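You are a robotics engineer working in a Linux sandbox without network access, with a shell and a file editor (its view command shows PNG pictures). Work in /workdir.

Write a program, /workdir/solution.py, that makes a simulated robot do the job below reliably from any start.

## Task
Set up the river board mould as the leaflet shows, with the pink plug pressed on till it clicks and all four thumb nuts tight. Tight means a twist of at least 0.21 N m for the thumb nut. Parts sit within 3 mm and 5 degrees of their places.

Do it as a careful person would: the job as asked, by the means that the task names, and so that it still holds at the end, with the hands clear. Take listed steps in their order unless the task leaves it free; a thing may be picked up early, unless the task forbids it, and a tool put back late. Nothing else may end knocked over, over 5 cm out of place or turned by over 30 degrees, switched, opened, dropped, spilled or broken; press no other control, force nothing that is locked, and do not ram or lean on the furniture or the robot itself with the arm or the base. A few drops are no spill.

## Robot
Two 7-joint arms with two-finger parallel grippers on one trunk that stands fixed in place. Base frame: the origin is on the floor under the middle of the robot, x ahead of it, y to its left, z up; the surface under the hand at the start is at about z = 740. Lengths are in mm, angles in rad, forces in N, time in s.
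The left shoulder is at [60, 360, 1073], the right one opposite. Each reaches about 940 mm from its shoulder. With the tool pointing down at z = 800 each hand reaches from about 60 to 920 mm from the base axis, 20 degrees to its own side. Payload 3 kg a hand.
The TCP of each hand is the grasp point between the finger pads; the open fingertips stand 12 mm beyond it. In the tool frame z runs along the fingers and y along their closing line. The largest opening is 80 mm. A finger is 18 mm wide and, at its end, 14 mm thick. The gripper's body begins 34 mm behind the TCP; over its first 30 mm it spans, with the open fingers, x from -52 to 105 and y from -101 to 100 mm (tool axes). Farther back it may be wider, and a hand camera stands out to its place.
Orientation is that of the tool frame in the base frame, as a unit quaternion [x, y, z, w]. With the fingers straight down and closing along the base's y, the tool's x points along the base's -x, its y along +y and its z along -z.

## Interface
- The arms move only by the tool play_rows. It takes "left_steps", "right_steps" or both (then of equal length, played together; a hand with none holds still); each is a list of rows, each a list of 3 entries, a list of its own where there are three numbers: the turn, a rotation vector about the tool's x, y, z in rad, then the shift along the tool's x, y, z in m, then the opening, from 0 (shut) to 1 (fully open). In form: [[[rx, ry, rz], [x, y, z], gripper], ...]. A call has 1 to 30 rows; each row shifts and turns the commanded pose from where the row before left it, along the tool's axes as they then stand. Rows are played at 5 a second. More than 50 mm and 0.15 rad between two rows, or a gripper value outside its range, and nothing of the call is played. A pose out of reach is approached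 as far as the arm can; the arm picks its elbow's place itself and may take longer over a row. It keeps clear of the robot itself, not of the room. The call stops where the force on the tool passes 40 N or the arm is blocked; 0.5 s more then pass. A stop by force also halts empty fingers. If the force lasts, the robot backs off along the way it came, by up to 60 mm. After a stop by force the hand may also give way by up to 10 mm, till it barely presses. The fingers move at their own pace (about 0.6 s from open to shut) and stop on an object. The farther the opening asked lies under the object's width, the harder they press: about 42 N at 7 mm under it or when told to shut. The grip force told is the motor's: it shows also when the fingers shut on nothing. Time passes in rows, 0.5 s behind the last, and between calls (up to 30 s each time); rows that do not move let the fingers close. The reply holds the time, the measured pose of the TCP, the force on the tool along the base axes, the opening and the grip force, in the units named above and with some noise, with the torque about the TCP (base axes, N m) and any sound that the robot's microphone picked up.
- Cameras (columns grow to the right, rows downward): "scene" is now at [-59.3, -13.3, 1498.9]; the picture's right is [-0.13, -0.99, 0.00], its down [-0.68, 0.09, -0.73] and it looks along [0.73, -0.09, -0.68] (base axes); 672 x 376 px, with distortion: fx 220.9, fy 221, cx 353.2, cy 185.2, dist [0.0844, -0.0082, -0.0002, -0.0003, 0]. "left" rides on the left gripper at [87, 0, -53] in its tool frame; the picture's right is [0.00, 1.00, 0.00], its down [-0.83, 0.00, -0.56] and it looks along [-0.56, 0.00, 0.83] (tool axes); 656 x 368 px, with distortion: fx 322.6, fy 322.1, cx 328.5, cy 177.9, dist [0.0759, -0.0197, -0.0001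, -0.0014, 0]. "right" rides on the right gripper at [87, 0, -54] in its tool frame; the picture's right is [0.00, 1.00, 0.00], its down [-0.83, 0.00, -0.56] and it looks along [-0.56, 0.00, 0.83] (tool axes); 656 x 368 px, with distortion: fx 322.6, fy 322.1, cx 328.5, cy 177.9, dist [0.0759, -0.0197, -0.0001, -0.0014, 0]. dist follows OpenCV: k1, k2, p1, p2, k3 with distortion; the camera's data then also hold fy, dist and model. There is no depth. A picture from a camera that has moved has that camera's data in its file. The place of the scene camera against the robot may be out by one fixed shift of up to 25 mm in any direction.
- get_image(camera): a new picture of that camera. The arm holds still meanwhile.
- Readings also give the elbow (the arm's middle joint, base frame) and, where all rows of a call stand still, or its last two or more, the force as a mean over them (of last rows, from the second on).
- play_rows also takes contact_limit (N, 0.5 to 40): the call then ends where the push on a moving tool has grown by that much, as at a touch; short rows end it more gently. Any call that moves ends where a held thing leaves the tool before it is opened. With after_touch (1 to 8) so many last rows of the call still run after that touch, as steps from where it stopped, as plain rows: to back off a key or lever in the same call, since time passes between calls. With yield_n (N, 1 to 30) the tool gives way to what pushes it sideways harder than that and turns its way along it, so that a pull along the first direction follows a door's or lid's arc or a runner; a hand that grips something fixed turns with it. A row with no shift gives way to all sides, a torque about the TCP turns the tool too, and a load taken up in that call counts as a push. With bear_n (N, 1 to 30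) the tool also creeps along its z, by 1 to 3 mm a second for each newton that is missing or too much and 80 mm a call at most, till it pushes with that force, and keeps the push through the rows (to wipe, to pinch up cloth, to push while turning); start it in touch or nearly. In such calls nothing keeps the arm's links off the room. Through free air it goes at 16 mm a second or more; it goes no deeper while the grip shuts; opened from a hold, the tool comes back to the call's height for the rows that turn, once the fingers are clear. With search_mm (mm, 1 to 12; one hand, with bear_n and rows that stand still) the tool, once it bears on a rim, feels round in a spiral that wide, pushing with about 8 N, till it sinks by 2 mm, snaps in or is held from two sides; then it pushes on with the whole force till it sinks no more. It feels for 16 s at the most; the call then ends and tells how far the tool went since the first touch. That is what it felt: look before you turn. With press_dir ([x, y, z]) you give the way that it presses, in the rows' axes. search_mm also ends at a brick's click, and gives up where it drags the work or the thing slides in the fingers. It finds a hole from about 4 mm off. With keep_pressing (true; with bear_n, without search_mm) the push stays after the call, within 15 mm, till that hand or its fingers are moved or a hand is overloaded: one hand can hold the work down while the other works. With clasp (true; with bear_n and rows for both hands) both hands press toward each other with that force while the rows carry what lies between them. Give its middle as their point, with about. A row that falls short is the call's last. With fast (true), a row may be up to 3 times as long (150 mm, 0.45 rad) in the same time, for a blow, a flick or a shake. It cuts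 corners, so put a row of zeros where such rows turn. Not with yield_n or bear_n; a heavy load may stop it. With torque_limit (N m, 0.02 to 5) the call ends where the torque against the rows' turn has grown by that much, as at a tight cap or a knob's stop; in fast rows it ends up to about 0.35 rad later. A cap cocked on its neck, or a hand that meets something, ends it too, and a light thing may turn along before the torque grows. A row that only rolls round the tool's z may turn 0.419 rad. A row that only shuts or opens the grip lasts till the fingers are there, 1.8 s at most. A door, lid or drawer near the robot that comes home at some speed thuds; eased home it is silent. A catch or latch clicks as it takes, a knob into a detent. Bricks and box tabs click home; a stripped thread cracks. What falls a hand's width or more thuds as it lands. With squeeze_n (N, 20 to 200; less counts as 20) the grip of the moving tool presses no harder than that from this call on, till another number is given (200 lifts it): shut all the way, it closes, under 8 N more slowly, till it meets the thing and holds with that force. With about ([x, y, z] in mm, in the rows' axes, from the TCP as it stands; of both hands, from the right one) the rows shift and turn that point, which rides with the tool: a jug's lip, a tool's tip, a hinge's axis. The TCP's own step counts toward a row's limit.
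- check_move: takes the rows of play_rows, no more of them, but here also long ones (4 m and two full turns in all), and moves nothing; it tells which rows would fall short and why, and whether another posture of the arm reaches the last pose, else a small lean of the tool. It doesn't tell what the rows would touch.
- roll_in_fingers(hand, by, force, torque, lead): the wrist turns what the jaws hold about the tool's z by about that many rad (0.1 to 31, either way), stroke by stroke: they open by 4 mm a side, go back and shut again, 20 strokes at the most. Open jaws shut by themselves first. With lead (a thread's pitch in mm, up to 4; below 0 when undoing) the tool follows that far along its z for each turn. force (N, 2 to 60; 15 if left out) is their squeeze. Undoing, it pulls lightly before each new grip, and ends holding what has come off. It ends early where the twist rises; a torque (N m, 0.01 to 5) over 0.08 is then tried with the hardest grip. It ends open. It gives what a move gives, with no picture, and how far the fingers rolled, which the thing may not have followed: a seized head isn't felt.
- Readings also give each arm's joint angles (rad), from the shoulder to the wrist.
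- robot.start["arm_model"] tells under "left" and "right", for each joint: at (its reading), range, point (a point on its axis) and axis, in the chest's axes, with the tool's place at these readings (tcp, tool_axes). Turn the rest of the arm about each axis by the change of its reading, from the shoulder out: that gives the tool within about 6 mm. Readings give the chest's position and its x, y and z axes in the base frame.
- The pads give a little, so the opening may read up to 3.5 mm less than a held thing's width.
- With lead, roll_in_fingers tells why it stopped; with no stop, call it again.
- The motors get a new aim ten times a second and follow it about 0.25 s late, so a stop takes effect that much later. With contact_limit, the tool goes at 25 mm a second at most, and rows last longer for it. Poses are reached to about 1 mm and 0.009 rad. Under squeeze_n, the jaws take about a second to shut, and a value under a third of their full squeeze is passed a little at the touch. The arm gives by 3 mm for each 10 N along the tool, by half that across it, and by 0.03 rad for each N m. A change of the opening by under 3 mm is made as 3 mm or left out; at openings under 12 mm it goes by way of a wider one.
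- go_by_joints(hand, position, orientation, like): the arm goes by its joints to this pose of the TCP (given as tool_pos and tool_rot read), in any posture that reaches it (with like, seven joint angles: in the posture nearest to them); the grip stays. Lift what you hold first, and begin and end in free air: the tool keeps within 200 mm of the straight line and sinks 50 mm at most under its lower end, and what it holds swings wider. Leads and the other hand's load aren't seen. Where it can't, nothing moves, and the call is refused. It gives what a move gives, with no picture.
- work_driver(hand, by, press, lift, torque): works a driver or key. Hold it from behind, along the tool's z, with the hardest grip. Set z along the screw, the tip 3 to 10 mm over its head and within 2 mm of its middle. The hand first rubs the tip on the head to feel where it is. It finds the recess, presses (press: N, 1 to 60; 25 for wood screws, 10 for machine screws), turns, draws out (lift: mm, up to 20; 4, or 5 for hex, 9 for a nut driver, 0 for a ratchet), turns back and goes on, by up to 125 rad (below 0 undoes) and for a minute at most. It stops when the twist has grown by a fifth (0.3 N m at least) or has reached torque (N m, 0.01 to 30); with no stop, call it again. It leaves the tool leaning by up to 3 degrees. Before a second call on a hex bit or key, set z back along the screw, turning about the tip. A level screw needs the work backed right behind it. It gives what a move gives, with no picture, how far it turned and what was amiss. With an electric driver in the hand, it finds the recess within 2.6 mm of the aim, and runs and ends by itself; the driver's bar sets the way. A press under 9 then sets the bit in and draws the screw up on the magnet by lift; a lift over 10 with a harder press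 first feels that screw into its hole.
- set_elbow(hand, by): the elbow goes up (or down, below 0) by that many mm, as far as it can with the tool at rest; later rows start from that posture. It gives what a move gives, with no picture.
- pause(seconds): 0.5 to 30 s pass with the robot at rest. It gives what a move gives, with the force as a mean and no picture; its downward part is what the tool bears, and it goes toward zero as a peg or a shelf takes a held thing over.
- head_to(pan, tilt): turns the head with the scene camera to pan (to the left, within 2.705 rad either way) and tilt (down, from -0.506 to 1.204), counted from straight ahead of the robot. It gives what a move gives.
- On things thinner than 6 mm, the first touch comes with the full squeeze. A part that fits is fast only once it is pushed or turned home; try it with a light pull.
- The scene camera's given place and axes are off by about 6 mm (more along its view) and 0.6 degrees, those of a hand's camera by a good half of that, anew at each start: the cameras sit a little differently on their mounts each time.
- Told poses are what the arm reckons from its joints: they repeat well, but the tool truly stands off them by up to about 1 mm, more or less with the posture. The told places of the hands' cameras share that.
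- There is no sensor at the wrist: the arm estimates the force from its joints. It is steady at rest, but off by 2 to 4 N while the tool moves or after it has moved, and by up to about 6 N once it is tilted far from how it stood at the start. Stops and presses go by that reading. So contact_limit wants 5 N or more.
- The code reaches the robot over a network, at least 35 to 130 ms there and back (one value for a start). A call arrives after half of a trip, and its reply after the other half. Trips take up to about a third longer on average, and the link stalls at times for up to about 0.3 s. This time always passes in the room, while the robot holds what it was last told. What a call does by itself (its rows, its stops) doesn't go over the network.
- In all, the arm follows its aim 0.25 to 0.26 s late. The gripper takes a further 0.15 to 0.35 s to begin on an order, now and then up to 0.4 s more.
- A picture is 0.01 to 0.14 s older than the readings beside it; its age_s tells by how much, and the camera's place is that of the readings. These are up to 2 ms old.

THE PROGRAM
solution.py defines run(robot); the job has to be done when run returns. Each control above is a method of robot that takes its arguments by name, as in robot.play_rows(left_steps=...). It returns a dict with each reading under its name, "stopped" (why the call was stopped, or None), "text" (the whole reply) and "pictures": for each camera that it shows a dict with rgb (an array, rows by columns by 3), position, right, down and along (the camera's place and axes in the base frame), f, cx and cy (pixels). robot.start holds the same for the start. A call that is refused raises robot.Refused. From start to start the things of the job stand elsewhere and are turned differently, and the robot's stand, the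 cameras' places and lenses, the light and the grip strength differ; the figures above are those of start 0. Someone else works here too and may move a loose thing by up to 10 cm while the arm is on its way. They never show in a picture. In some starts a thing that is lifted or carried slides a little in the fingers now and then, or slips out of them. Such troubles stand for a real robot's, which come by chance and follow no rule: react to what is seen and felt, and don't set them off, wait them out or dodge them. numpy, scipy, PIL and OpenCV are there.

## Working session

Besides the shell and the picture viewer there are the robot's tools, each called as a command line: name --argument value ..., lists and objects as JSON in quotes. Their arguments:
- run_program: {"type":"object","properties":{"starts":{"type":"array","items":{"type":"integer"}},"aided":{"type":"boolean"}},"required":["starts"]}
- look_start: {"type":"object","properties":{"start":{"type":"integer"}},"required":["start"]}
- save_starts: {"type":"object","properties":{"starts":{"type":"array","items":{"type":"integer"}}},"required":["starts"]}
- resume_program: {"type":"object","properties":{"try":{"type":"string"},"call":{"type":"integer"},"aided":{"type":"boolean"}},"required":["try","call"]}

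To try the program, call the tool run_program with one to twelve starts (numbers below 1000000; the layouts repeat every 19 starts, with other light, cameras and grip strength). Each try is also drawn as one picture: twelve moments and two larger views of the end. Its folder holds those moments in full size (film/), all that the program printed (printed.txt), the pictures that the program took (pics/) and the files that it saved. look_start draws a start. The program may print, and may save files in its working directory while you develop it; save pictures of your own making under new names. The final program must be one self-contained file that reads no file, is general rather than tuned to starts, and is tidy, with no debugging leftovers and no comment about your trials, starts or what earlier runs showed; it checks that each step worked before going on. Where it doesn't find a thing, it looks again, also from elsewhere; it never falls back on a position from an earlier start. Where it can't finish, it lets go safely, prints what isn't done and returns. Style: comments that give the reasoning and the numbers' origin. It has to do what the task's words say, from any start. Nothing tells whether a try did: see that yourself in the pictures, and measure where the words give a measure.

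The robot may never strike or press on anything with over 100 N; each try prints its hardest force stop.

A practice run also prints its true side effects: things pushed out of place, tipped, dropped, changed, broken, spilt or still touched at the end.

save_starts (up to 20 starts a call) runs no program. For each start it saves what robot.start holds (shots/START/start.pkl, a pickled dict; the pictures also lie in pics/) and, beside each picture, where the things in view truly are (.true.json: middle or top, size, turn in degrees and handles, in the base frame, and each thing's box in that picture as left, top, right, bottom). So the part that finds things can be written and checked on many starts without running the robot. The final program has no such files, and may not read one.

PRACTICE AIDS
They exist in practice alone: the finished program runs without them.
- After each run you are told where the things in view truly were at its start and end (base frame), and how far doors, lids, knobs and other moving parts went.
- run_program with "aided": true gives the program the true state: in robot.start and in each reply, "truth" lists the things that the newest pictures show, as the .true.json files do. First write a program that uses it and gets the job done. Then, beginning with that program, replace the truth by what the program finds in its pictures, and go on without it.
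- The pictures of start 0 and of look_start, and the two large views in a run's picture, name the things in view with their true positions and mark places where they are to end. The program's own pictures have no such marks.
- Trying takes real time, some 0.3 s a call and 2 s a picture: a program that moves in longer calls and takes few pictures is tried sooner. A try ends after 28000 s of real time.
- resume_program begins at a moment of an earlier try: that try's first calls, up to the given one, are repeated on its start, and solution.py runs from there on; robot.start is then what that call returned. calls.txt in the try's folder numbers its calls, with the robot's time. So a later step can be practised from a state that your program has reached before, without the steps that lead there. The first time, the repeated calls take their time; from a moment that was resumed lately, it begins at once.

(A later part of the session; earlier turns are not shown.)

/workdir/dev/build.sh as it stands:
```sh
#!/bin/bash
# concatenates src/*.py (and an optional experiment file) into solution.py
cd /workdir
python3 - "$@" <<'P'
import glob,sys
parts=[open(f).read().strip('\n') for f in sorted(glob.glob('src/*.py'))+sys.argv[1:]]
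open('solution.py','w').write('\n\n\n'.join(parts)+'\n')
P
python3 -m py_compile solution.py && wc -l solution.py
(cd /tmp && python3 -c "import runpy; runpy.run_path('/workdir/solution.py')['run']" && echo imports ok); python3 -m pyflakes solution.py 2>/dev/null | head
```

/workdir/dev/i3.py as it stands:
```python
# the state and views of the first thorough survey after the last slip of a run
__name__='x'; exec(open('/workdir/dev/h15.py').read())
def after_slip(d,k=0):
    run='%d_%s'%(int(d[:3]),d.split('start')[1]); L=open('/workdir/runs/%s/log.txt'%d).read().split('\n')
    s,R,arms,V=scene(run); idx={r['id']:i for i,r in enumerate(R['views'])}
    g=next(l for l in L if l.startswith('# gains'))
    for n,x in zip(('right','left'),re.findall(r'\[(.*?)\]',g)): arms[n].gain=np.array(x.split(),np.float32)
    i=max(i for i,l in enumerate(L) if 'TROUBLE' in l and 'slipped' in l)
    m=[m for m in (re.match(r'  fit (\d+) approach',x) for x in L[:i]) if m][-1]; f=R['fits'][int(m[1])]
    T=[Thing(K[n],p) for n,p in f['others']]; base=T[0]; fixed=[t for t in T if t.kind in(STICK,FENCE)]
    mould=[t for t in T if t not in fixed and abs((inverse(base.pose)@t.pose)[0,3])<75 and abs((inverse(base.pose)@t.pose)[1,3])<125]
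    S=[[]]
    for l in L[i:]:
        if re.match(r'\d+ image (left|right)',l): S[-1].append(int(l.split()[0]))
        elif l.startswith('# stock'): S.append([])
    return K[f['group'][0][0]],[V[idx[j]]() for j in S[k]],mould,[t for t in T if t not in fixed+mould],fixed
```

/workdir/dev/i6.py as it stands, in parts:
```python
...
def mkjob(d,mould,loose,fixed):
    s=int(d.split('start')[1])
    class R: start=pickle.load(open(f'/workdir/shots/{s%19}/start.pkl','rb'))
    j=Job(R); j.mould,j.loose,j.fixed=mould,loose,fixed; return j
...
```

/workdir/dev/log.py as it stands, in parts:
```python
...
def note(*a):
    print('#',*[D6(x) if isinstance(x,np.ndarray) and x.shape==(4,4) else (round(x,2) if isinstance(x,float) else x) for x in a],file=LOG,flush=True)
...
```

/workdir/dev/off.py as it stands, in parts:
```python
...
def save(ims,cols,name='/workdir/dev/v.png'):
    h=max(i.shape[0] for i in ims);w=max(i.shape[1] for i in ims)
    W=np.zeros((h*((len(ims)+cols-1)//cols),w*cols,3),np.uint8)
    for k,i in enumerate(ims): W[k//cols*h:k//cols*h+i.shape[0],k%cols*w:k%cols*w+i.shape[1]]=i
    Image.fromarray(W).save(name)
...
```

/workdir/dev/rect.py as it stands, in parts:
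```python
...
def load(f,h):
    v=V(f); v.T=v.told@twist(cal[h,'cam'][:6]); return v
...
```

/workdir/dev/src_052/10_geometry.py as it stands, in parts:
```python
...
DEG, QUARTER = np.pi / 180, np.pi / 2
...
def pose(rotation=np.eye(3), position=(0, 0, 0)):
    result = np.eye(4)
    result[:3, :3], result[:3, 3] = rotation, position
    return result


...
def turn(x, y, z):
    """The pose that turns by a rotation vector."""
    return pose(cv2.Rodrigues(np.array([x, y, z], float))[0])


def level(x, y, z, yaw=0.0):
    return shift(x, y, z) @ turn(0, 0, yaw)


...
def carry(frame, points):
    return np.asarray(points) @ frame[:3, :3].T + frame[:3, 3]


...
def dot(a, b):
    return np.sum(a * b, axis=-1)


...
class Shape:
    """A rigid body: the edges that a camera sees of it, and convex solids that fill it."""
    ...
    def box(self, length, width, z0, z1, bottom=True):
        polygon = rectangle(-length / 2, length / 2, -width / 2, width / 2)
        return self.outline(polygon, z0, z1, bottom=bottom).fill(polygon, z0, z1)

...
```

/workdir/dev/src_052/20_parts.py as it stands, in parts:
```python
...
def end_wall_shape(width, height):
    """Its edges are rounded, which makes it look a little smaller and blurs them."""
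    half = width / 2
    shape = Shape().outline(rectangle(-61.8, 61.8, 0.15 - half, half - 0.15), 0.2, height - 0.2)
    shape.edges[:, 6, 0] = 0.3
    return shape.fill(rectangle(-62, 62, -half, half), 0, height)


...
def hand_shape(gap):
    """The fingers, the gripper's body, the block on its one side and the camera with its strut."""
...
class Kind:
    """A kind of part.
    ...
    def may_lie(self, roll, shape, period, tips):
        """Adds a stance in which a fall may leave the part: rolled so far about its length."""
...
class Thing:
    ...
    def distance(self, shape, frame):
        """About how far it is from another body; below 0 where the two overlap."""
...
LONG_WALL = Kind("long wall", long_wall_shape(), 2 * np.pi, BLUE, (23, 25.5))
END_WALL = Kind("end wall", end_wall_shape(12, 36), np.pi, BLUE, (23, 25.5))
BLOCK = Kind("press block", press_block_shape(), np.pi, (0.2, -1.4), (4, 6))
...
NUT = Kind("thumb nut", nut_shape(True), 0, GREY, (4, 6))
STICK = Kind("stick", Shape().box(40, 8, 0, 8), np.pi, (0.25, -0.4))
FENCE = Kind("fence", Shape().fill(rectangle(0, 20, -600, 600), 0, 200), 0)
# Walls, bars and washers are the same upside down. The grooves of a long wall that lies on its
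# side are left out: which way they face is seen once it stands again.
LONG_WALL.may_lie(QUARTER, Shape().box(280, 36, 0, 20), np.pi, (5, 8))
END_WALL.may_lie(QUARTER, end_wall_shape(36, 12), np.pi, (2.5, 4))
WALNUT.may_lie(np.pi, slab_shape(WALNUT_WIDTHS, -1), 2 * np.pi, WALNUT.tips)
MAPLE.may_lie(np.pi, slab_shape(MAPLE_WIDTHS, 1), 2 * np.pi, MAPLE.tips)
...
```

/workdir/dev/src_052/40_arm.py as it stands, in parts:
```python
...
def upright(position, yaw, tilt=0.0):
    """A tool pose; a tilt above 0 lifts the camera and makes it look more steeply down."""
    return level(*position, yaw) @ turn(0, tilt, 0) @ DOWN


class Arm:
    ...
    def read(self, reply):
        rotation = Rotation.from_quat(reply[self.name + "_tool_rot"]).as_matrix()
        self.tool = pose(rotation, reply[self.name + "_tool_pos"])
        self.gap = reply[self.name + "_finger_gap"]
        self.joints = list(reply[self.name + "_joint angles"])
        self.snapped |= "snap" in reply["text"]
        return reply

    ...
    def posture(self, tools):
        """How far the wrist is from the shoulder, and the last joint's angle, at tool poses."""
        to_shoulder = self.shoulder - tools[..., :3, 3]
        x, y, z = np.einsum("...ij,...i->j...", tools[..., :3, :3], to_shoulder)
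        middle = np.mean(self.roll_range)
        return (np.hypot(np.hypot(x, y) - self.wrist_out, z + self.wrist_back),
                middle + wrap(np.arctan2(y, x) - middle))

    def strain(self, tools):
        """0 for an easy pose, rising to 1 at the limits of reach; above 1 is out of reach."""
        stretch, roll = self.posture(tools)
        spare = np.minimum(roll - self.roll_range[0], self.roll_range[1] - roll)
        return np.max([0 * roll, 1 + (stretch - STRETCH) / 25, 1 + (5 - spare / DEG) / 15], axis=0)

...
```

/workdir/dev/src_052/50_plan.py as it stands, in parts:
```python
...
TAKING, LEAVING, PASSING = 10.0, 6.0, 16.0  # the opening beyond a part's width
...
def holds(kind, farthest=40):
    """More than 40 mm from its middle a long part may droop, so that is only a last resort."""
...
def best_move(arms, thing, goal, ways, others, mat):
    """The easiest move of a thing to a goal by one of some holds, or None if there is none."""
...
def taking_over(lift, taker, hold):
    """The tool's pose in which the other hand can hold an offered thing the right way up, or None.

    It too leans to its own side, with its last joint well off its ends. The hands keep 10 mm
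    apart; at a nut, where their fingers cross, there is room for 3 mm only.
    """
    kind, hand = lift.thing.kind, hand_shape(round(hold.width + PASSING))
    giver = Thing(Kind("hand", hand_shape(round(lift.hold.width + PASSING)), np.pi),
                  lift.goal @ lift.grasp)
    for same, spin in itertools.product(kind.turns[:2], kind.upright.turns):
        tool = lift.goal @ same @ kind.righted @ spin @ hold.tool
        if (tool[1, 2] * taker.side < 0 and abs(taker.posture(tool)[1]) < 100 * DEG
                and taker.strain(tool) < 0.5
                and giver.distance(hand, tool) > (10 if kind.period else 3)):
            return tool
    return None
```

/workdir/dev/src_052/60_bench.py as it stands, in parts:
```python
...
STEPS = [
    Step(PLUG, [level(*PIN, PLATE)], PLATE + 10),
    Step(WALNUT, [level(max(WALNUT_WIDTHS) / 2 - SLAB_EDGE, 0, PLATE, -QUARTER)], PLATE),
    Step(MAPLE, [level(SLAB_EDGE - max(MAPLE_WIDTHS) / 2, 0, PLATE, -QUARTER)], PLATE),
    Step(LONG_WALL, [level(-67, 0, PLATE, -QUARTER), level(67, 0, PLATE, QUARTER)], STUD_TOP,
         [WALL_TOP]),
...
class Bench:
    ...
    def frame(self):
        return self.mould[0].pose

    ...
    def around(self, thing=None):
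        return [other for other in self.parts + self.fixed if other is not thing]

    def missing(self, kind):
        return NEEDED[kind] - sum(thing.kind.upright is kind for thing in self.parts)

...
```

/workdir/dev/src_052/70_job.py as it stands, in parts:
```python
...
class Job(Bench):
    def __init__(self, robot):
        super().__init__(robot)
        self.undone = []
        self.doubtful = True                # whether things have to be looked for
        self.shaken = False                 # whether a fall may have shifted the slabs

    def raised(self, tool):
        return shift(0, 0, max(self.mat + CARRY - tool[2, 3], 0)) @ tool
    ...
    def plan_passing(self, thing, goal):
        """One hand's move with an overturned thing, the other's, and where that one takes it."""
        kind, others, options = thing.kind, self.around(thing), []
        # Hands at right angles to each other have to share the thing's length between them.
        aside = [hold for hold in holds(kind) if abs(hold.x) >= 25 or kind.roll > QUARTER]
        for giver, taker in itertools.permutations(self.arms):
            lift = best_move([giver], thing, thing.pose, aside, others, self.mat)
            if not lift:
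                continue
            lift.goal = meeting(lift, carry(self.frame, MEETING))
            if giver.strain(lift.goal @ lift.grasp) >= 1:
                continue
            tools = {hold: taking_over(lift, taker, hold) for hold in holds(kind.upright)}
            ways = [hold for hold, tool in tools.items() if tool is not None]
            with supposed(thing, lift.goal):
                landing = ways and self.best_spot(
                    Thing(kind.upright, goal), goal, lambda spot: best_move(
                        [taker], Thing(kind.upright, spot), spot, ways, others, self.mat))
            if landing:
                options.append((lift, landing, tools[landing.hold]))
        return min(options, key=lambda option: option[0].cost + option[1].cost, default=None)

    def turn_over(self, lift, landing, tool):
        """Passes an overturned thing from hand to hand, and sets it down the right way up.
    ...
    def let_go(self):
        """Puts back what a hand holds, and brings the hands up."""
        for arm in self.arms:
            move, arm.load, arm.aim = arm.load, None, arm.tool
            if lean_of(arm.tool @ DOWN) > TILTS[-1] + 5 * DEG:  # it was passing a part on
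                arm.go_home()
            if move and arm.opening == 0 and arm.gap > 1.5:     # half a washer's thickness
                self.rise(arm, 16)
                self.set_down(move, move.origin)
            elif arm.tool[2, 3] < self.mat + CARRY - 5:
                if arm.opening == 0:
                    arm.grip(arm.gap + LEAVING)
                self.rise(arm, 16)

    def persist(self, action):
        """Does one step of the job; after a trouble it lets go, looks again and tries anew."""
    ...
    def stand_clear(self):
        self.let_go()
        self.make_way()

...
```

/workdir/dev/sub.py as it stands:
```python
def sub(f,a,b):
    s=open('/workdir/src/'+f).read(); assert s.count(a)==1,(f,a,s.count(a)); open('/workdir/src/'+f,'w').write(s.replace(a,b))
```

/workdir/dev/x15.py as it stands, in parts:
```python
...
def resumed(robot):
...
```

```bash
cd /workdir; dev/build.sh; cat > dev/j3.py <<'P'
exec(open('/workdir/dev/i6.py').read())
for d,fr in (('044_start78',level(45.4,207,0,0)),('044_start83',level(85.4,-282.7,0,164.5*DEG)),('044_start87',level(2.3,126.5,22.2,90*DEG))):
    L=open('/workdir/runs/%s/log.txt'%d).read().split('\n')
    kind,views,mould,loose,fixed=after_slip(d,0); F=mould[0].pose
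    i=[i for i,l in enumerate(L) if 'left the tool' in l][-1]
    P=[np.array(re.search(r't [\d.]+ \[([^\]]*)\]',l)[1].split(),float) for l in L[:i+1] if ' play ' in l][-2:]
    print(d,'before',carry(inverse(F),P[0]).round(),'slip at',carry(inverse(F),P[1]).round(),'lies',fr[:3,3],'its y',fr[:3,1].round(2),'across',dot(fr[:3,1],fr[:3,3]-carry(inverse(F),P[1])).round())
P
python3 dev/j3.py; grep -h "==== PASS" runs/045*/log.txt runs/049*/log.txt runs/052*/log.txt | cut -c1-170; python3 - <<'P'
import pickle,numpy as np
np.set_printoptions(precision=2,suppress=True)
for d in('052_start78','045_start83','049_start87'):
    R=pickle.load(open('/workdir/runs/%s/rec.pkl'%d,'rb')); V={v['id']:v for v in R['views']}
    f=[f for f in R['fits'] if f['by']=='approach'][1]; v=V[f['views'][0][0]]; B=f['others'][0][1][:3,:3]
    print(d,f['group'][0][0],v['arm'],'tool y in mould',B.T@v['tool'][:3,1])
P
```

```text
2041 solution.py
imports ok
044_start78 before [ 45. 187.  35.] slip at [ 45. 187. 134.] lies [ 45.4 207.    0. ] its y [0. 1. 0.] across 20.0
044_start83 before [  89. -314.   37.] slip at [  89. -315.  136.] lies [  85.4 -282.7    0. ] its y [-0.27 -0.96  0.  ] across -30.0
044_start87 before [ 40. 184. 134.] slip at [  3.  82. 134.] lies [  2.3 126.5  22.2] its y [-1.  0.  0.] across 1.0
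# ==== PASS end wall 90.0 [  86.23 -281.45    0.32   -0.      0.01  164.22] right -25 0.0 30 0.0 [-50. 260.   0.   0.   0.   0.]
# ==== PASS long wall 90.0 [  1.13 126.53  22.2   -6.19   5.89  89.99] left 25 0.0 -30 0.0 [  40. -260.    0.    0.    0.   -0.]
# ==== PASS long wall 90.0 [ 44.66 206.48  -0.26  -0.01  -0.    -0.01] left -25 0.0 30 0.0 [  40. -220.    0.    0.    0.    0.]
052_start78 maple slab right tool y in mould [-0.01  1.   -0.  ]
045_start83 end wall left tool y in mould [ 0.  1. -0.]
049_start87 long wall left tool y in mould [-1. -0.  0.]
```

```bash
cd /workdir; python3 - <<'P'
import sys; sys.path.insert(0,'dev')
from sub import sub
sub('20_parts.py','''# Walls, bars and washers are the same upside down. The grooves of a long wall that lies on its
# side are left out: which way they face is seen once it stands again.
LONG_WALL.may_lie(QUARTER, Shape().box(280, 36, 0, 20), np.pi, (5, 8))
END_WALL.may_lie(QUARTER, end_wall_shape(36, 12), np.pi, (2.5, 4))
''','''# Walls, bars and washers look the same upside down. The grooves of a long wall that lies on its
# side are left out: which way they face is seen once it stands again.
LONG_WALL.may_lie(QUARTER, Shape().box(280, 36, 0, 20), 2 * np.pi, (5, 8))
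END_WALL.may_lie(QUARTER, end_wall_shape(36, 12), 2 * np.pi, (2.5, 4))
''')
sub('70_job.py','''        self.shaken = False                 # whether a fall may have shifted the slabs
''','''        self.shaken = False                 # whether a fall may have shifted the slabs
        self.slipped_at = np.zeros(3)       # where a hand last lost a part
''')
sub('70_job.py','''        kind, others, options = thing.kind, self.around(thing), []
        # Hands at right angles to each other have to share the thing's length between them.
        aside = [hold for hold in holds(kind) if abs(hold.x) >= 25 or kind.roll > QUARTER]
        for giver, taker in itertools.permutations(self.arms):
            lift = best_move([giver], thing, thing.pose, aside, others, self.mat)
''','''        kind, others, options = thing.kind, self.around(thing), []
        # A wall's top cannot be told by its looks, but it points away from where the wall fell.
        top, away = (thing.pose @ kind.righted)[:3, 2], thing.pose[:3, 3] - self.slipped_at
        if kind.upright in (LONG_WALL, END_WALL) and dot(top[:2], away[:2]) < 0:
            thing.pose = thing.pose @ turn(0, 0, np.pi)
        for (giver, taker), yaw in itertools.product((self.arms, self.arms[::-1]), kind.facings):
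            # Hands at right angles to each other have to share the thing's length between them.
            aside = [hold for hold in holds(kind)
                     if hold.yaw == yaw and (abs(hold.x) >= 25 or kind.roll > QUARTER)]
            lift = best_move([giver], thing, thing.pose, aside, others, self.mat)
''')
sub('70_job.py','''            move, arm.load, arm.aim = arm.load, None, arm.tool
''','''            move, arm.load, arm.aim = arm.load, None, arm.tool
            if arm.opening == 0:
                self.slipped_at = arm.tool[:3, 3]
''')
P
dev/build.sh; python3 dev/i6.py go; grep -n "====" runs/053_start90/log.txt | head -4; grep -n -B3 "==== walnut" runs/053_start90/log.txt | cut -c1-150
cat > dev/x17.py <<'P'
# overturns parts on purpose (a pass in reverse), then lets the program right them
def spoil(job,kind,n):
    st=kind.stances[n]; fake=Kind(kind.name,kind.shape,kind.period,kind.hue,kind.tips)
    fake.upright,fake.roll,fake.righted=st,st.roll,inverse(st.righted)
    for t in [t for t in job.loose if t.kind is kind]:
        t.kind=fake; p=job.plan_passing(t,job.frame@level(0,0,100))
        if p: job.turn_over(*p); return
        t.kind=kind
    note('NO SPOIL PLAN',kind.name,n)
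def _run(robot):
    job,stop=resumed(robot); job.persist(lambda:None)
    for kind,n in eval(stop):
        try:
            spoil(job,kind,n); t=[t for t in job.loose if t.kind.upright is kind and t.kind is not kind]
            note('SPOILT',kind.name,n,[kind.stances.index(x.kind) for x in t],job.missing(kind))
            step=next(s for s in STEPS if s.kind is kind)
            for x in t:
                p=job.plan_passing(x,job.frame@step.places[0]); note('PLAN',bool(p))
                if p: job.turn_over(*p)
            note('RIGHTED',[kind.stances.index(x.kind) for x in job.loose if x.kind.upright is kind])
        except Trouble as e: note('FAILED',e); job.doubtful=True; job.persist(lambda:None)
    job.stand_clear()
P
```

```text
2049 solution.py
imports ok
044_start78 9s
  lift left 25 0 cost 0.9 offer [699.97  57.55 962.23] [  0. -45.   0.] (np.float64(572.4786225621399), np.float64(0.2090539375131284))
  take right -30 0 cost 0.8 [644.97  40.58 969.3 ] [-0. 45.  0.] (np.float64(553.8881992174171), np.float64(-0.3447083602078149)) spot [  40. -220.    0.    0.    0.    0.]
044_start83 3s
  lift right -25 0 cost 0.9 offer [715.69  35.99 962.1 ] [ 0. 45.  0.] (np.float64(616.6368342466848), np.float64(-0.2982594709827193))
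  take left -30 0 cost 0.8 [660.69  54.02 968.11] [  0. -45.  -0.] (np.float64(535.6376593827795), np.float64(0.23239284335289856)) spot [ 40. 260.   0.   0.   0.   0.]
044_start87 4s
  lift left 25 30 cost 3.0 offer [726.04  75.81 962.39] [-12.67 -46.72  23.36] (np.float64(705.2496019243974), np.float64(0.1697311978739231))
  take right -20 0 cost 0.5 [679.37  59.98 970.6 ] [ 0. 45.  0.] (np.float64(593.5664132528794), np.float64(-0.34762120516812933)) spot [  40. -260.    0.    0.    0.    0.]
044_start88 29s
  lift right -10 0 cost 0.5 offer [673.98  59.04 955.28] [ 0. 90. -0.] (np.float64(577.7175221775507), np.float64(0.18937360477225784))
  take left 20 0 cost 4.6 [643.98  79.04 953.34] [ -0. -90.  -0.] (np.float64(513.60595488457), np.float64(-0.202035354888511)) spot [-50. 260.   0.   0.   0. 180.]
30:# ==== plug [130. -70.] -> [  0. -90.] right [-0.36  0.   31.82] [ 12.65   0.   -10.  ] 170.53
66:# ==== walnut slab [ 20. 249.] -> [-35.   0.] left [ 8.26 -0.01 18.28] [-92.32   0.   -20.  ] 205.23
105:# ==== maple slab [  20. -250.] -> [34.2  0. ] right [-10.     3.15  19.  ] [87.73 -0.   -0.  ] 226.86
147:# ==== long wall [  44. -186.] -> [67.  0.] right [ 0.  0. 35.] [87.71 -0.   -0.  ] 253.37
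63-# pressed [ 0.25  0.04  0.12  0.11 -0.58 -0.23]
64-45 play {right: 3} t 119.2 [ 708.7 -241.5  803.4] F [ 1.4 -0.3  1.2] J [ 0.3  0.7 -0.1]  gap 24.0 0.0  
65-46 play {right: 9} t 121.5 [ 708.2 -242.1  886.2] F [ 1.1 -1.1  0.1] J [ 0.3  0.5 -0.1]  gap 24.0 0.0  
66:# ==== walnut slab [ 20. 249.] -> [-35.   0.] left [ 8.26 -0.01 18.28] [-92.32   0.   -20.  ] 205.23
```

```bash
cd /workdir; sed -n 28,36p runs/053_start90/log.txt | cut -c1-250; echo "053_start90 29 [(BLOCK,1),(BLOCK,2),(NUT,1)]" > dev/which.txt; dev/build.sh dev/log.py dev/x3.py dev/x15.py dev/x17.py
```

```text
# stock 170s [ 712.34 -151.3   751.42    0.     -0.     -2.35] {} [-3.42  1.31  4.83  0.08  0.41  0.02] [ 0.39  3.28  6.   -0.14  0.05 -0.15]
#    long[45,186,0,-180] long[45,-186,0,0] mapl[20,-249,0,0] waln[20,249,0,0] clam[90,370,8,0] clam[90,-370,8,0] end [115,315,0,0] end [115,-315,0,0] pres[-35,315,0,0] pres[-35,-315,0,0] plug[130,-70,0,0] thum[-38,373,1,0] thum[-15,432,0,0] thum[-38,
# ==== plug [130. -70.] -> [  0. -90.] right [-0.36  0.   31.82] [ 12.65   0.   -10.  ] 170.53
27 play {right: 15} t 92.0 [ 839.4 -225.8  886.5] F [1.4 0.9 0.2] J [ 0.2  0.9 -0.1]  gap 27.8 0.0  
28 image right
  fit 0 approach plug 1 sup 0.96 [-0.1  -0.39 -0.06 -0.   -0.   -0.  ] 0.0s
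29 play {right: 4} t 93.4 [ 839.3 -226.6  811.5] F [ 0.1 -0.7 -0.2] J [ 0.2  1.  -0.1]  gap 27.8 0.0  
30 image right
  fit 1 approach plug 1 sup 0.95 [ 0.3   0.17 -0.2   0.    0.    0.  ] 0.0s
2191 solution.py
imports ok
```

resume_program --try "053_start90" --call 28

```text
start 90: the program ran to its end; ended at 347 s after 105 calls; force stops 0; side effects: none; picture: runs/054_start90/film.png
truly, at the start (base frame, mm): mould base middle [712.0, -151.0, 792.0], turned -92.0 degrees; long wall middle [765.0, 33.0, 770.0], turned 178.0 degrees; end wall middle [840.0, 159.0, 770.0], turned -92.0 degrees; walnut slab middle [743.0, 97.0, 762.0], turned -2.0 degrees; press block middle [690.0, 165.0, 760.0], turned -92.0 degrees; clamp bar middle [817.0, 215.0, 765.0], turned -92.0 degrees; long wall middle [750.0, -338.0, 770.0], turned -2.0 degrees; end wall middle [814.0, -470.0, 770.0], turned -92.0 degrees; maple slab middle [722.0, -401.0, 762.0], turned 178.0 degrees; press block middle [664.0, -464.0, 760.0], turned -92.0 degrees; clamp bar middle [787.0, -524.0, 765.0], turned -92.0 degrees; thick washer middle [785.0, 275.0, 761.0], turned -92.0 degrees; thick washer middle [850.0, 272.0, 761.0], turned -92.0 degrees; thick washer middle [750.0, -581.0, 761.0], turned -92.0 degrees; thick washer middle [815.0, -583.0, 761.0], turned -92.0 degrees; thumb nut middle [690.0, 223.0, 760.0], turned -2.0 degrees
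truly, at the end (base frame, mm): mould base middle [712.0, -151.0, 792.0], turned -92.0 degrees; long wall middle [765.0, 33.0, 770.0], turned 178.0 degrees; end wall middle [840.0, 159.0, 770.0], turned -92.0 degrees; walnut slab middle [743.0, 97.0, 762.0], turned -2.0 degrees; press block middle [690.0, 165.0, 760.0], turned -92.0 degrees; clamp bar middle [817.0, 215.0, 765.0], turned -92.0 degrees; long wall middle [750.0, -338.0, 770.0], turned -2.0 degrees; end wall middle [814.0, -470.0, 770.0], turned -92.0 degrees; maple slab middle [722.0, -401.0, 762.0], turned 178.0 degrees; press block middle [664.0, -464.0, 760.0], turned -92.0 degrees; clamp bar middle [787.0, -524.0, 765.0], turned -92.0 degrees; thick washer middle [785.0, 275.0, 761.0], turned -92.0 degrees; thick washer middle [750.0, -581.0, 761.0], turned -92.0 degrees; thick washer middle [815.0, -583.0, 761.0], turned -92.0 degrees; thumb nut middle [690.0, 223.0, 760.0], turned -2.0 degrees; thumb nut middle [715.0, 281.0, 760.0], turned -2.0 degrees
```

```bash
cd /workdir; grep "^# " runs/054_start90/log.txt | cut -c1-330
```

```text
# stock 20s [ 712.21 -151.21  751.42   -0.      0.     -2.37] {} [-3.42  1.31  4.83  0.08  0.41  0.02] [ 0.39  3.28  6.   -0.14  0.05 -0.15]
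#    long[45,186,1,180] long[45,-186,0,0] mapl[20,-250,0,0] waln[20,249,1,0] clam[90,370,9,0] clam[90,-371,8,0] end [115,315,1,0] end [115,-315,0,0] pres[-35,315,0,0] pres[-35,-316,0,0] thum[-38,372,1,0] thum[-15,432,0,0] thum[-38,-373,0,0] thum[-15,-432,0,0] wash[55,-429,9,0] wash[120,-429,9,0] wash[55,428,9,0] wash[120,428,9,0
# NO SPOIL PLAN press block 1
# SPOILT press block 1 [] 0
# RIGHTED [0, 0]
# NO SPOIL PLAN press block 2
# SPOILT press block 2 [] 0
# RIGHTED [0, 0]
# ==== PASS thumb nut 180.0 [-38.31 372.46   0.85  -0.    -0.     0.02] left 0 0.0 0 10.0 [ 130.   -140.      1.16   -0.     -0.     -0.  ]
# held [-0.25  0.12  0.59 -0.01 -0.2   0.  ] sup 0.92 0.90
# held [-0.41  0.15  0.38 -0.02 -0.19  0.  ] sup 0.93 0.95
# TROUBLE turn_over the right hand could not take the thumb nut over
# FAILED the right hand could not take the thumb nut over
# stock 213s [ 712.55 -151.51  751.42    0.     -0.     -2.27] {'thumb nut': 1} [-3.42  1.31  4.83  0.08  0.41  0.02] [ 0.39  3.28  6.   -0.14  0.05 -0.15]
#    long[45,187,1,180] long[45,-187,1,0] mapl[19,-250,1,0] waln[20,250,1,0] clam[90,370,9,0] clam[89,-370,9,0] end [115,315,0,0] end [114,-315,1,0] pres[-35,315,0,0] pres[-36,-315,1,0] thum[-38,373,1,0] thum[-15,432,1,0] thum[-39,-372,1,0] thum[-16,-431,1,0] wash[54,-428,9,0] wash[119,-428,9,0] wash[55,428,9,0] wash[120,428,9,0
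# END 325.66
```

```bash
cd /workdir; grep -A32 "==== PASS" runs/054_start90/log.txt | grep -v "^  fit" | cut -c1-250; ls runs/054_start90/film; cat dev/i9.py
```

```text
# ==== PASS thumb nut 180.0 [-38.31 372.46   0.85  -0.    -0.     0.02] left 0 0.0 0 10.0 [ 130.   -140.      1.16   -0.     -0.     -0.  ]
17 play {left: 12} t 142.3 [689.2 222.  886.7] F [ 2.3  1.7 -1.5] J [ 0.4  0.5 -0.1]  gap 37.8 0.1  
18 image left
19 play {left: 5} t 144.0 [689.6 222.4 796.7] F [ 2.  -1.1 -0.6] J [ 0.3  0.7 -0.1]  gap 37.8 0.0  
20 image left
21 play {left: 10, contact_limit: 10} t 146.6 [689.4 222.4 768.7] F [2.1 0.8 1.4] J [ 0.3  0.7 -0.1]  gap 37.8 0.1  
22 play {left: 3} t 148.0 [689.3 222.4 768.7] F [2.1 0.7 1.3] J [ 0.3  0.7 -0.1]  gap 26.6 34.3  
23 play {left: 11} t 150.7 [689.5 222.4 887.3] F [1.8 0.2 1.7] J [ 0.4  0.5 -0.2]  gap 26.6 33.4  
24 image left
# held [-0.25  0.12  0.59 -0.01 -0.2   0.  ] sup 0.92 0.90
25 play {left: 30} t 157.4 [638.5 147.4 970.7] F [ 2.1  0.7 -0.6] J [ 0.4  0.4 -0.4]  gap 26.6 34.2  
26 play {left: 6} t 159.2 [691.7  66.1 953.5] F [ 0.2  0.4 -2.2] J [ 0.3  0.7 -0.2]  gap 26.6 34.0  
27 play {left: 3} t 160.3 [690.3  66.  951.1] F [2.3 0.8 0.3] J [ 0.3  0.7 -0.2]  gap 26.6 34.0  
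28 image left
# held [-0.41  0.15  0.38 -0.02 -0.19  0.  ] sup 0.93 0.95
29 play {right: 19} t 164.8 [694.4  16.1 957.5] F [ 1.9 -2.4  4. ] J [ 0.3  0.7 -0. ]  gap 42.9 0.0  
30 play {right: 11, contact_limit: 10} t 167.6 [691.2  50.5 951.7] F [ 0.1 -3.9  0.7] J [ 0.4  0.8 -0. ]  gap 42.9 0.1  
31 play {right: 3} t 173.5 [691.5  50.4 951.7] F [ 0.8 -4.2  1.5] J [ 0.4  0.8 -0. ]  gap 30.7 33.9  
32 play {right: 3} t 175.0 [690.5  50.6 951.8] F [ 1.8 -3.2  2.4] J [ 0.4  0.8 -0. ]  gap 43.8 0.0  
33 play {right: 6} t 176.8 [701.  -67.1 970.1] F [ 1.3 -3.3  1.9] J [ 0.2  0.7 -0.1]  gap 43.8 0.1  
34 play {right: 16} t 180.5 [ 441.2 -450.8 1034.1] F [ 0.3  1.8 -0.8] J [-0.2 -0.4 -0. ]  gap 43.8 0.1  
# TROUBLE turn_over the right hand could not take the thumb nut over
# FAILED the right hand could not take the thumb nut over
35 play {left: 15} t 184.1 [ 440.6  450.1 1033.8] F [0.2 0.8 0.1] J [ 0.2 -0.5 -0.4]  gap 26.6 34.1  
36 go_b {hand: left, position: [440.0, 450.0, 1033.1], like: [0.26, -0.01, 0.09, 2.25, 0.0, 0.9, 0.35], orientation: [0.0, 1.0, 0.0, 0.0]} t 184.9 [ 439.7  450.2 1033. ] F [-0.3 -0.6 -0.7] J [ 0.1 -0.5 -0.4]  gap 26.6 34.1  
37 play {left: 5} t 186.5 [ 439.5  449.6 1048.6] F [1.4 0.8 1. ] J [ 0.1 -0.5 -0.4]  gap 26.6 34.0  
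38 play {left: 16} t 190.2 [689.  222.7 779.7] F [ 0.6 -0.2  2.6] J [ 0.3  0.7 -0.1]  gap 26.6 34.2  
00_0s.png
01_22s.png
02_37s.png
03_58s.png
04_108s.png
05_124s.png
06_159s.png
07_177s.png
08_209s.png
09_260s.png
10_289s.png
11_347s.png
import glob,re,cv2,numpy as np
from PIL import Image
def pic(run,call):
    L=[l for l in open(f'/workdir/runs/{run}/log.txt') if re.match(r'\d+ image (left|right)',l)]
    fs=[f for f in sorted(glob.glob(f'/workdir/runs/{run}/pics/*t.png')) if '/000_' not in f]; fs=fs[len(fs)-len(L):]
    return np.array(Image.open(fs[[int(l.split()[0]) for l in L].index(call)]).convert('RGB'))
if __name__=='__main__':
    L=open('/workdir/runs/049_start87/log.txt').read(); i=L.index('==== long wall'); c=[int(x) for x in re.findall(r'\n(\d+) image',L[i:])[:2]]
    ims=[pic('045_start83',43),pic('045_start83',45),pic('049_start87',35),pic('049_start87',37),pic('049_start87',c[0]),pic('049_start87',c[1])]
    Image.fromarray(np.vstack([np.hstack(ims[k:k+2]) for k in (0,2,4)])).save('/workdir/dev/v.png')
```

```bash
cd /workdir; sed -n 56,61p runs/054_start90/calls.txt; cat > solution.py <<'P'
from PIL import Image
import numpy as np
def run(robot):
    Z=[[0,0,0],[0,0,0]]
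    show=lambda r:print([l for l in r['text'].split('\n') if not any(k in l for k in('elbow','chest','head','joint ang','ft_t','_rot'))])
    P=[robot.get_image(camera=c)['pictures'][c]['rgb'] for c in('left','right')]
    show(robot.play_rows(right_steps=[Z+[0]]*3))
    P+=[robot.get_image(camera=c)['pictures'][c]['rgb'] for c in('left','right')]
    show(robot.play_rows(right_steps=[Z+[0]]*3))
    Image.fromarray(np.vstack([np.hstack(P[:2]),np.hstack(P[2:])])).save('grip.png')
P
```

```text
56 160.4 s get_image
57 164.8 s play_rows
58 167.6 s play_rows
59 173.5 s play_rows
60 175.0 s play_rows
61 176.8 s play_rows
```

resume_program --try "054_start90" --call 58

```text
start 90: the program ran to its end; ended at 175 s after 6 calls; force stops 0; side effects: rm nut0 is still touched; picture: runs/055_start90/film.png
truly, at the start (base frame, mm): mould base middle [712.0, -151.0, 792.0], turned -92.0 degrees; long wall middle [765.0, 33.0, 770.0], turned 178.0 degrees; end wall middle [840.0, 159.0, 770.0], turned -92.0 degrees; walnut slab middle [743.0, 97.0, 762.0], turned -2.0 degrees; press block middle [690.0, 165.0, 760.0], turned -92.0 degrees; clamp bar middle [817.0, 215.0, 765.0], turned -92.0 degrees; long wall middle [750.0, -338.0, 770.0], turned -2.0 degrees; end wall middle [814.0, -470.0, 770.0], turned -92.0 degrees; maple slab middle [722.0, -401.0, 762.0], turned 178.0 degrees; press block middle [664.0, -464.0, 760.0], turned -92.0 degrees; clamp bar middle [787.0, -524.0, 765.0], turned -92.0 degrees; thick washer middle [785.0, 275.0, 761.0], turned -92.0 degrees; thick washer middle [850.0, 272.0, 761.0], turned -92.0 degrees; thick washer middle [750.0, -581.0, 761.0], turned -92.0 degrees; thick washer middle [815.0, -583.0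, 761.0], turned -92.0 degrees; thumb nut middle [690.0, 223.0, 760.0], turned -2.0 degrees
truly, at the end (base frame, mm): mould base middle [712.0, -151.0, 792.0], turned -92.0 degrees; long wall middle [765.0, 33.0, 770.0], turned 178.0 degrees; walnut slab middle [743.0, 97.0, 762.0], turned -2.0 degrees; press block middle [690.0, 165.0, 760.0], turned -92.0 degrees; clamp bar middle [817.0, 215.0, 765.0], turned -92.0 degrees; long wall middle [750.0, -338.0, 770.0], turned -2.0 degrees; end wall middle [814.0, -470.0, 770.0], turned -92.0 degrees; maple slab middle [722.0, -401.0, 762.0], turned 178.0 degrees; press block middle [664.0, -464.0, 760.0], turned -92.0 degrees; clamp bar middle [787.0, -524.0, 765.0], turned -92.0 degrees; thick washer middle [850.0, 272.0, 761.0], turned -92.0 degrees; thick washer middle [750.0, -581.0, 761.0], turned -92.0 degrees; thick washer middle [815.0, -583.0, 761.0], turned -92.0 degrees; thumb nut middle [690.0, 57.0, 951.0], turned 0.0 degrees; thumb nut middle [715.0, 281.0, 760.0], turned -2.0 degrees; thumb nut middle [659.0, -521.0, 760.0], turned -2.0 degrees
['t: 173.6', 'left_force: [1.5, 0.6, -0.7]', 'left_mean force: [1.57, 0.59, -0.61]', 'left_finger_gap: 26.2', 'left_grip_force: 34.0', 'right_tool_pos: [691.6, 50.5, 951.7]', 'right_force: [2.9, -3.3, 1.4]', 'right_mean force: [2.52, -3.49, 1.34]', 'right_finger_gap: 30.7', 'right_grip_force: 33.8', "right joints allow a turn about the tool's z of: [3.84, -1.745]"]
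['t: 174.9', 'left_force: [1.7, 0.5, -0.7]', 'left_mean force: [1.59, 0.62, -0.6]', 'left_finger_gap: 26.2', 'left_grip_force: 33.6', 'right_tool_pos: [691.6, 50.5, 951.7]', 'right_force: [2.7, -3.4, 1.4]', 'right_mean force: [2.73, -3.4, 1.41]', 'right_finger_gap: 30.7', 'right_grip_force: 33.7', "right joints allow a turn about the tool's z of: [3.84, -1.745]"]
```

View /workdir/runs/055_start90/grip.png

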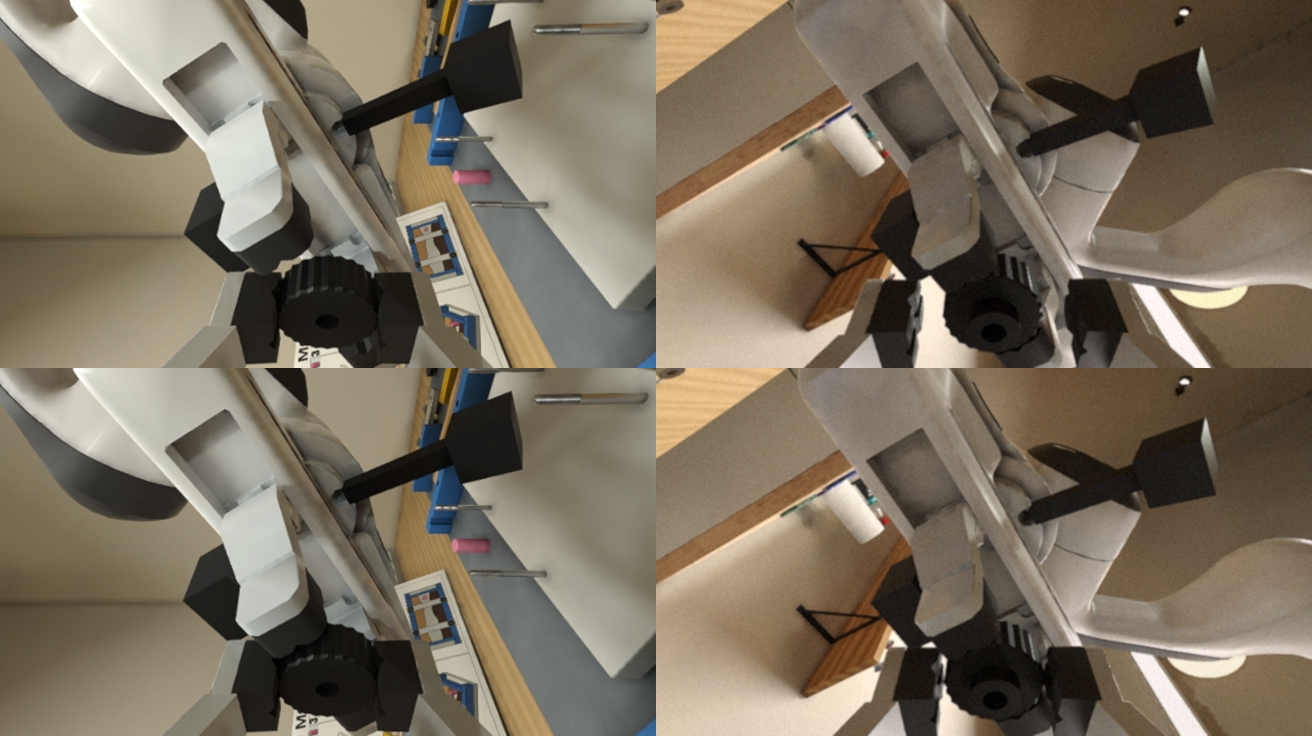

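```bash
cd /workdir; python3 - <<'P'
import sys; sys.path.insert(0,'dev')
from sub import sub
sub('50_plan.py','''    It too leans to its own side, with its last joint well off its ends. The hands keep 10 mm
    apart; at a nut, where their fingers cross, there is room for 3 mm only.
    """
    kind, hand = lift.thing.kind, hand_shape(round(hold.width + PASSING))
    giver = Thing(Kind("hand", hand_shape(round(lift.hold.width + PASSING)), np.pi),
                  lift.goal @ lift.grasp)
    for same, spin in itertools.product(kind.turns[:2], kind.upright.turns):
        tool = lift.goal @ same @ kind.righted @ spin @ hold.tool
        if (tool[1, 2] * taker.side < 0 and abs(taker.posture(tool)[1]) < 100 * DEG
                and taker.strain(tool) < 0.5
                and giver.distance(hand, tool) > (10 if kind.period else 3)):
            return tool
    return None
''','''    It too leans to its own side, with its last joint well off its ends. Open or shut, the hands
    keep 10 mm apart; at a small part there is room for 3 mm only.
    """
    def apart(tool, extra):
        giving, taking = (hand_shape(round(way.width + extra)) for way in (lift.hold, hold))
        return Thing(Kind("hand", giving, np.pi), lift.goal @ lift.grasp).distance(taking, tool)

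    kind = lift.thing.kind
    for spin in kind.upright.turns:
        tool = lift.goal @ kind.righted @ spin @ hold.tool
        if (tool[1, 2] * taker.side < 0 and abs(taker.posture(tool)[1]) < 100 * DEG
                and taker.strain(tool) < 0.5
                and min(apart(tool, 0), apart(tool, PASSING)) > (10 if kind.upright.period else 3)):
            return tool
    return None
''')
P
dev/build.sh; cat > dev/j4.py <<'P'
exec(open('/workdir/dev/i6.py').read())
R=pickle.load(open('/workdir/runs/053_start90/rec.pkl','rb'))
def state(n):
    f=[f for f in R['fits'] if f['by']=='approach' and f['group'][0][0]==n][0]
    T=[Thing(K[n],p) for n,p in f['others']+f['group']]; fr=T[0].pose
    fixed=[t for t in T if t.kind in(STICK,FENCE)]; mould=[t for t in T[:-1] if t not in fixed and abs((inverse(fr)@t.pose)[0,3])<75 and abs((inverse(fr)@t.pose)[1,3])<125]
    return mkjob('start90',mould,[t for t in T if t not in fixed+mould],fixed)
if sys.argv[1]=='b':
  for kind,n in (BLOCK,1),(BLOCK,2),(NUT,1):
    for x,y,yaw in (40,-220,20),(0,230,200),(60,250,100):
        j=state(kind.name); t=j.loose[-1]; j.loose[-1]=t=Thing(kind.stances[n],j.frame@level(x,y,0,yaw*DEG)); t0=time.time()
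        p=j.plan_passing(t,j.frame@next(s for s in STEPS if s.kind is kind).places[0]); print(kind.name,n,x,y,yaw,'%.0fs'%(time.time()-t0)); show(j,p)
P
python3 dev/j4.py b
```

```text
2051 solution.py
imports ok
press block 1 40 -220 20 29s
  lift right -30 0 cost 3.2 offer [720.27  33.94 967.69] [ 0. 45. -0.] (np.float64(620.4471758540407), np.float64(-0.299687177219095))
  take left -25 0 cost 0.7 [665.27  47.37 965.57] [ -0. -45.  -0.] (np.float64(541.9642814620341), np.float64(0.23560658193090944)) spot [ 40. 260.   0.   0.  -0.  -0.]
press block 1 0 230 200 55s
  lift left -30 0 cost 1.0 offer [660.27  66.47 967.69] [  0. -45.   0.] (np.float64(532.1749449549892), np.float64(0.2185276353126282))
  take right 25 0 cost 0.6 [715.27  53.03 965.57] [-0. 45.  0.] (np.float64(623.0677167779546), np.float64(-0.31844469765167904)) spot [  40. -260.    0.    0.   -0.   -0.]
press block 1 60 250 100 19s
  lift left 30 30 cost 4.2 offer [722.52  65.33 966.55] [-12.67 -46.72  23.36] (np.float64(703.590687976984), np.float64(0.1841705245150429))
  take right -10 0 cost 0.3 [680.27  53.03 965.57] [-0. 45.  0.] (np.float64(591.1041707930901), np.float64(-0.3351292319085646)) spot [  40. -260.    0.    0.   -0.   -0.]
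press block 2 40 -220 20 25s
  lift right 20 0 cost 0.5 offer [710.27  35.7  951.43] [ 0. 90.  0.] (np.float64(603.7029553231525), np.float64(0.1846761810165427))
  take left -10 0 cost 0.3 [680.27  50.2  951.43] [ -0. -90.  -0.] (np.float64(553.6729284732669), np.float64(-0.19339202424850566)) spot [ 40. 260.   0.   0.  -0.  -0.]
press block 2 0 230 200 40s
  lift left 0 0 cost 0.1 offer [690.27  64.7  951.43] [  0. -90.   0.] (np.float64(560.8512535353264), np.float64(-0.19039783854004888))
  take right 30 0 cost 0.8 [720.27  50.2  951.43] [-0. 90.  0.] (np.float64(617.664539957714), np.float64(0.1819409939659562)) spot [  40. -260.    0.    0.   -0.   -0.]
press block 2 60 250 100 19s
  lift left -10 0 cost 0.4 offer [680.27  64.7  951.43] [  0. -90.   0.] (np.float64(551.1599264798372), np.float64(-0.19339202424850566))
  take right 20 0 cost 0.5 [710.27  50.2  951.43] [-0. 90.  0.] (np.float64(608.3869959318693), np.float64(0.1846761810165427)) spot [  40. -260.    0.    0.   -0.   -0.]
thumb nut 1 40 -220 20 2s
  lift right 0 0 cost 0.0 offer [690.56  35.69 951.42] [ 0. 90. -0.] (np.float64(585.326201476442), np.float64(0.1903160750839321))
  take left 0 0 cost 0.0 [690.56  50.19 951.42] [90. -0. 90.] (np.float64(563.5949377824854), np.float64(1.3804802517109636)) spot [ 40. 260.   0.   0.   0.  -0.]
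thumb nut 1 0 230 200 5s
  lift left 0 0 cost 0.0 offer [690.56  64.69 951.42] [  0. -90.   0.] (np.float64(561.1260644648581), np.float64(-0.1903160750839321))
  take right 0 0 cost 0.0 [690.56  50.19 951.42] [-90.  -0.  90.] (np.float64(590.1558219509632), np.float64(-1.3804802517109644)) spot [  40. -220.    0.    0.    0.    0.]
thumb nut 1 60 250 100 5s
  lift left 0 -5 cost 0.3 offer [690.1   64.65 951.42] [  5. -90.  -0.] (np.float64(544.9487194310236), np.float64(-0.19913031702096795))
  take right 0 0 cost 0.0 [690.56  50.19 951.42] [-90.  -0.  90.] (np.float64(590.1558219509631), np.float64(-1.3804802517109644)) spot [  40. -220.    0.    0.    0.    0.]
```

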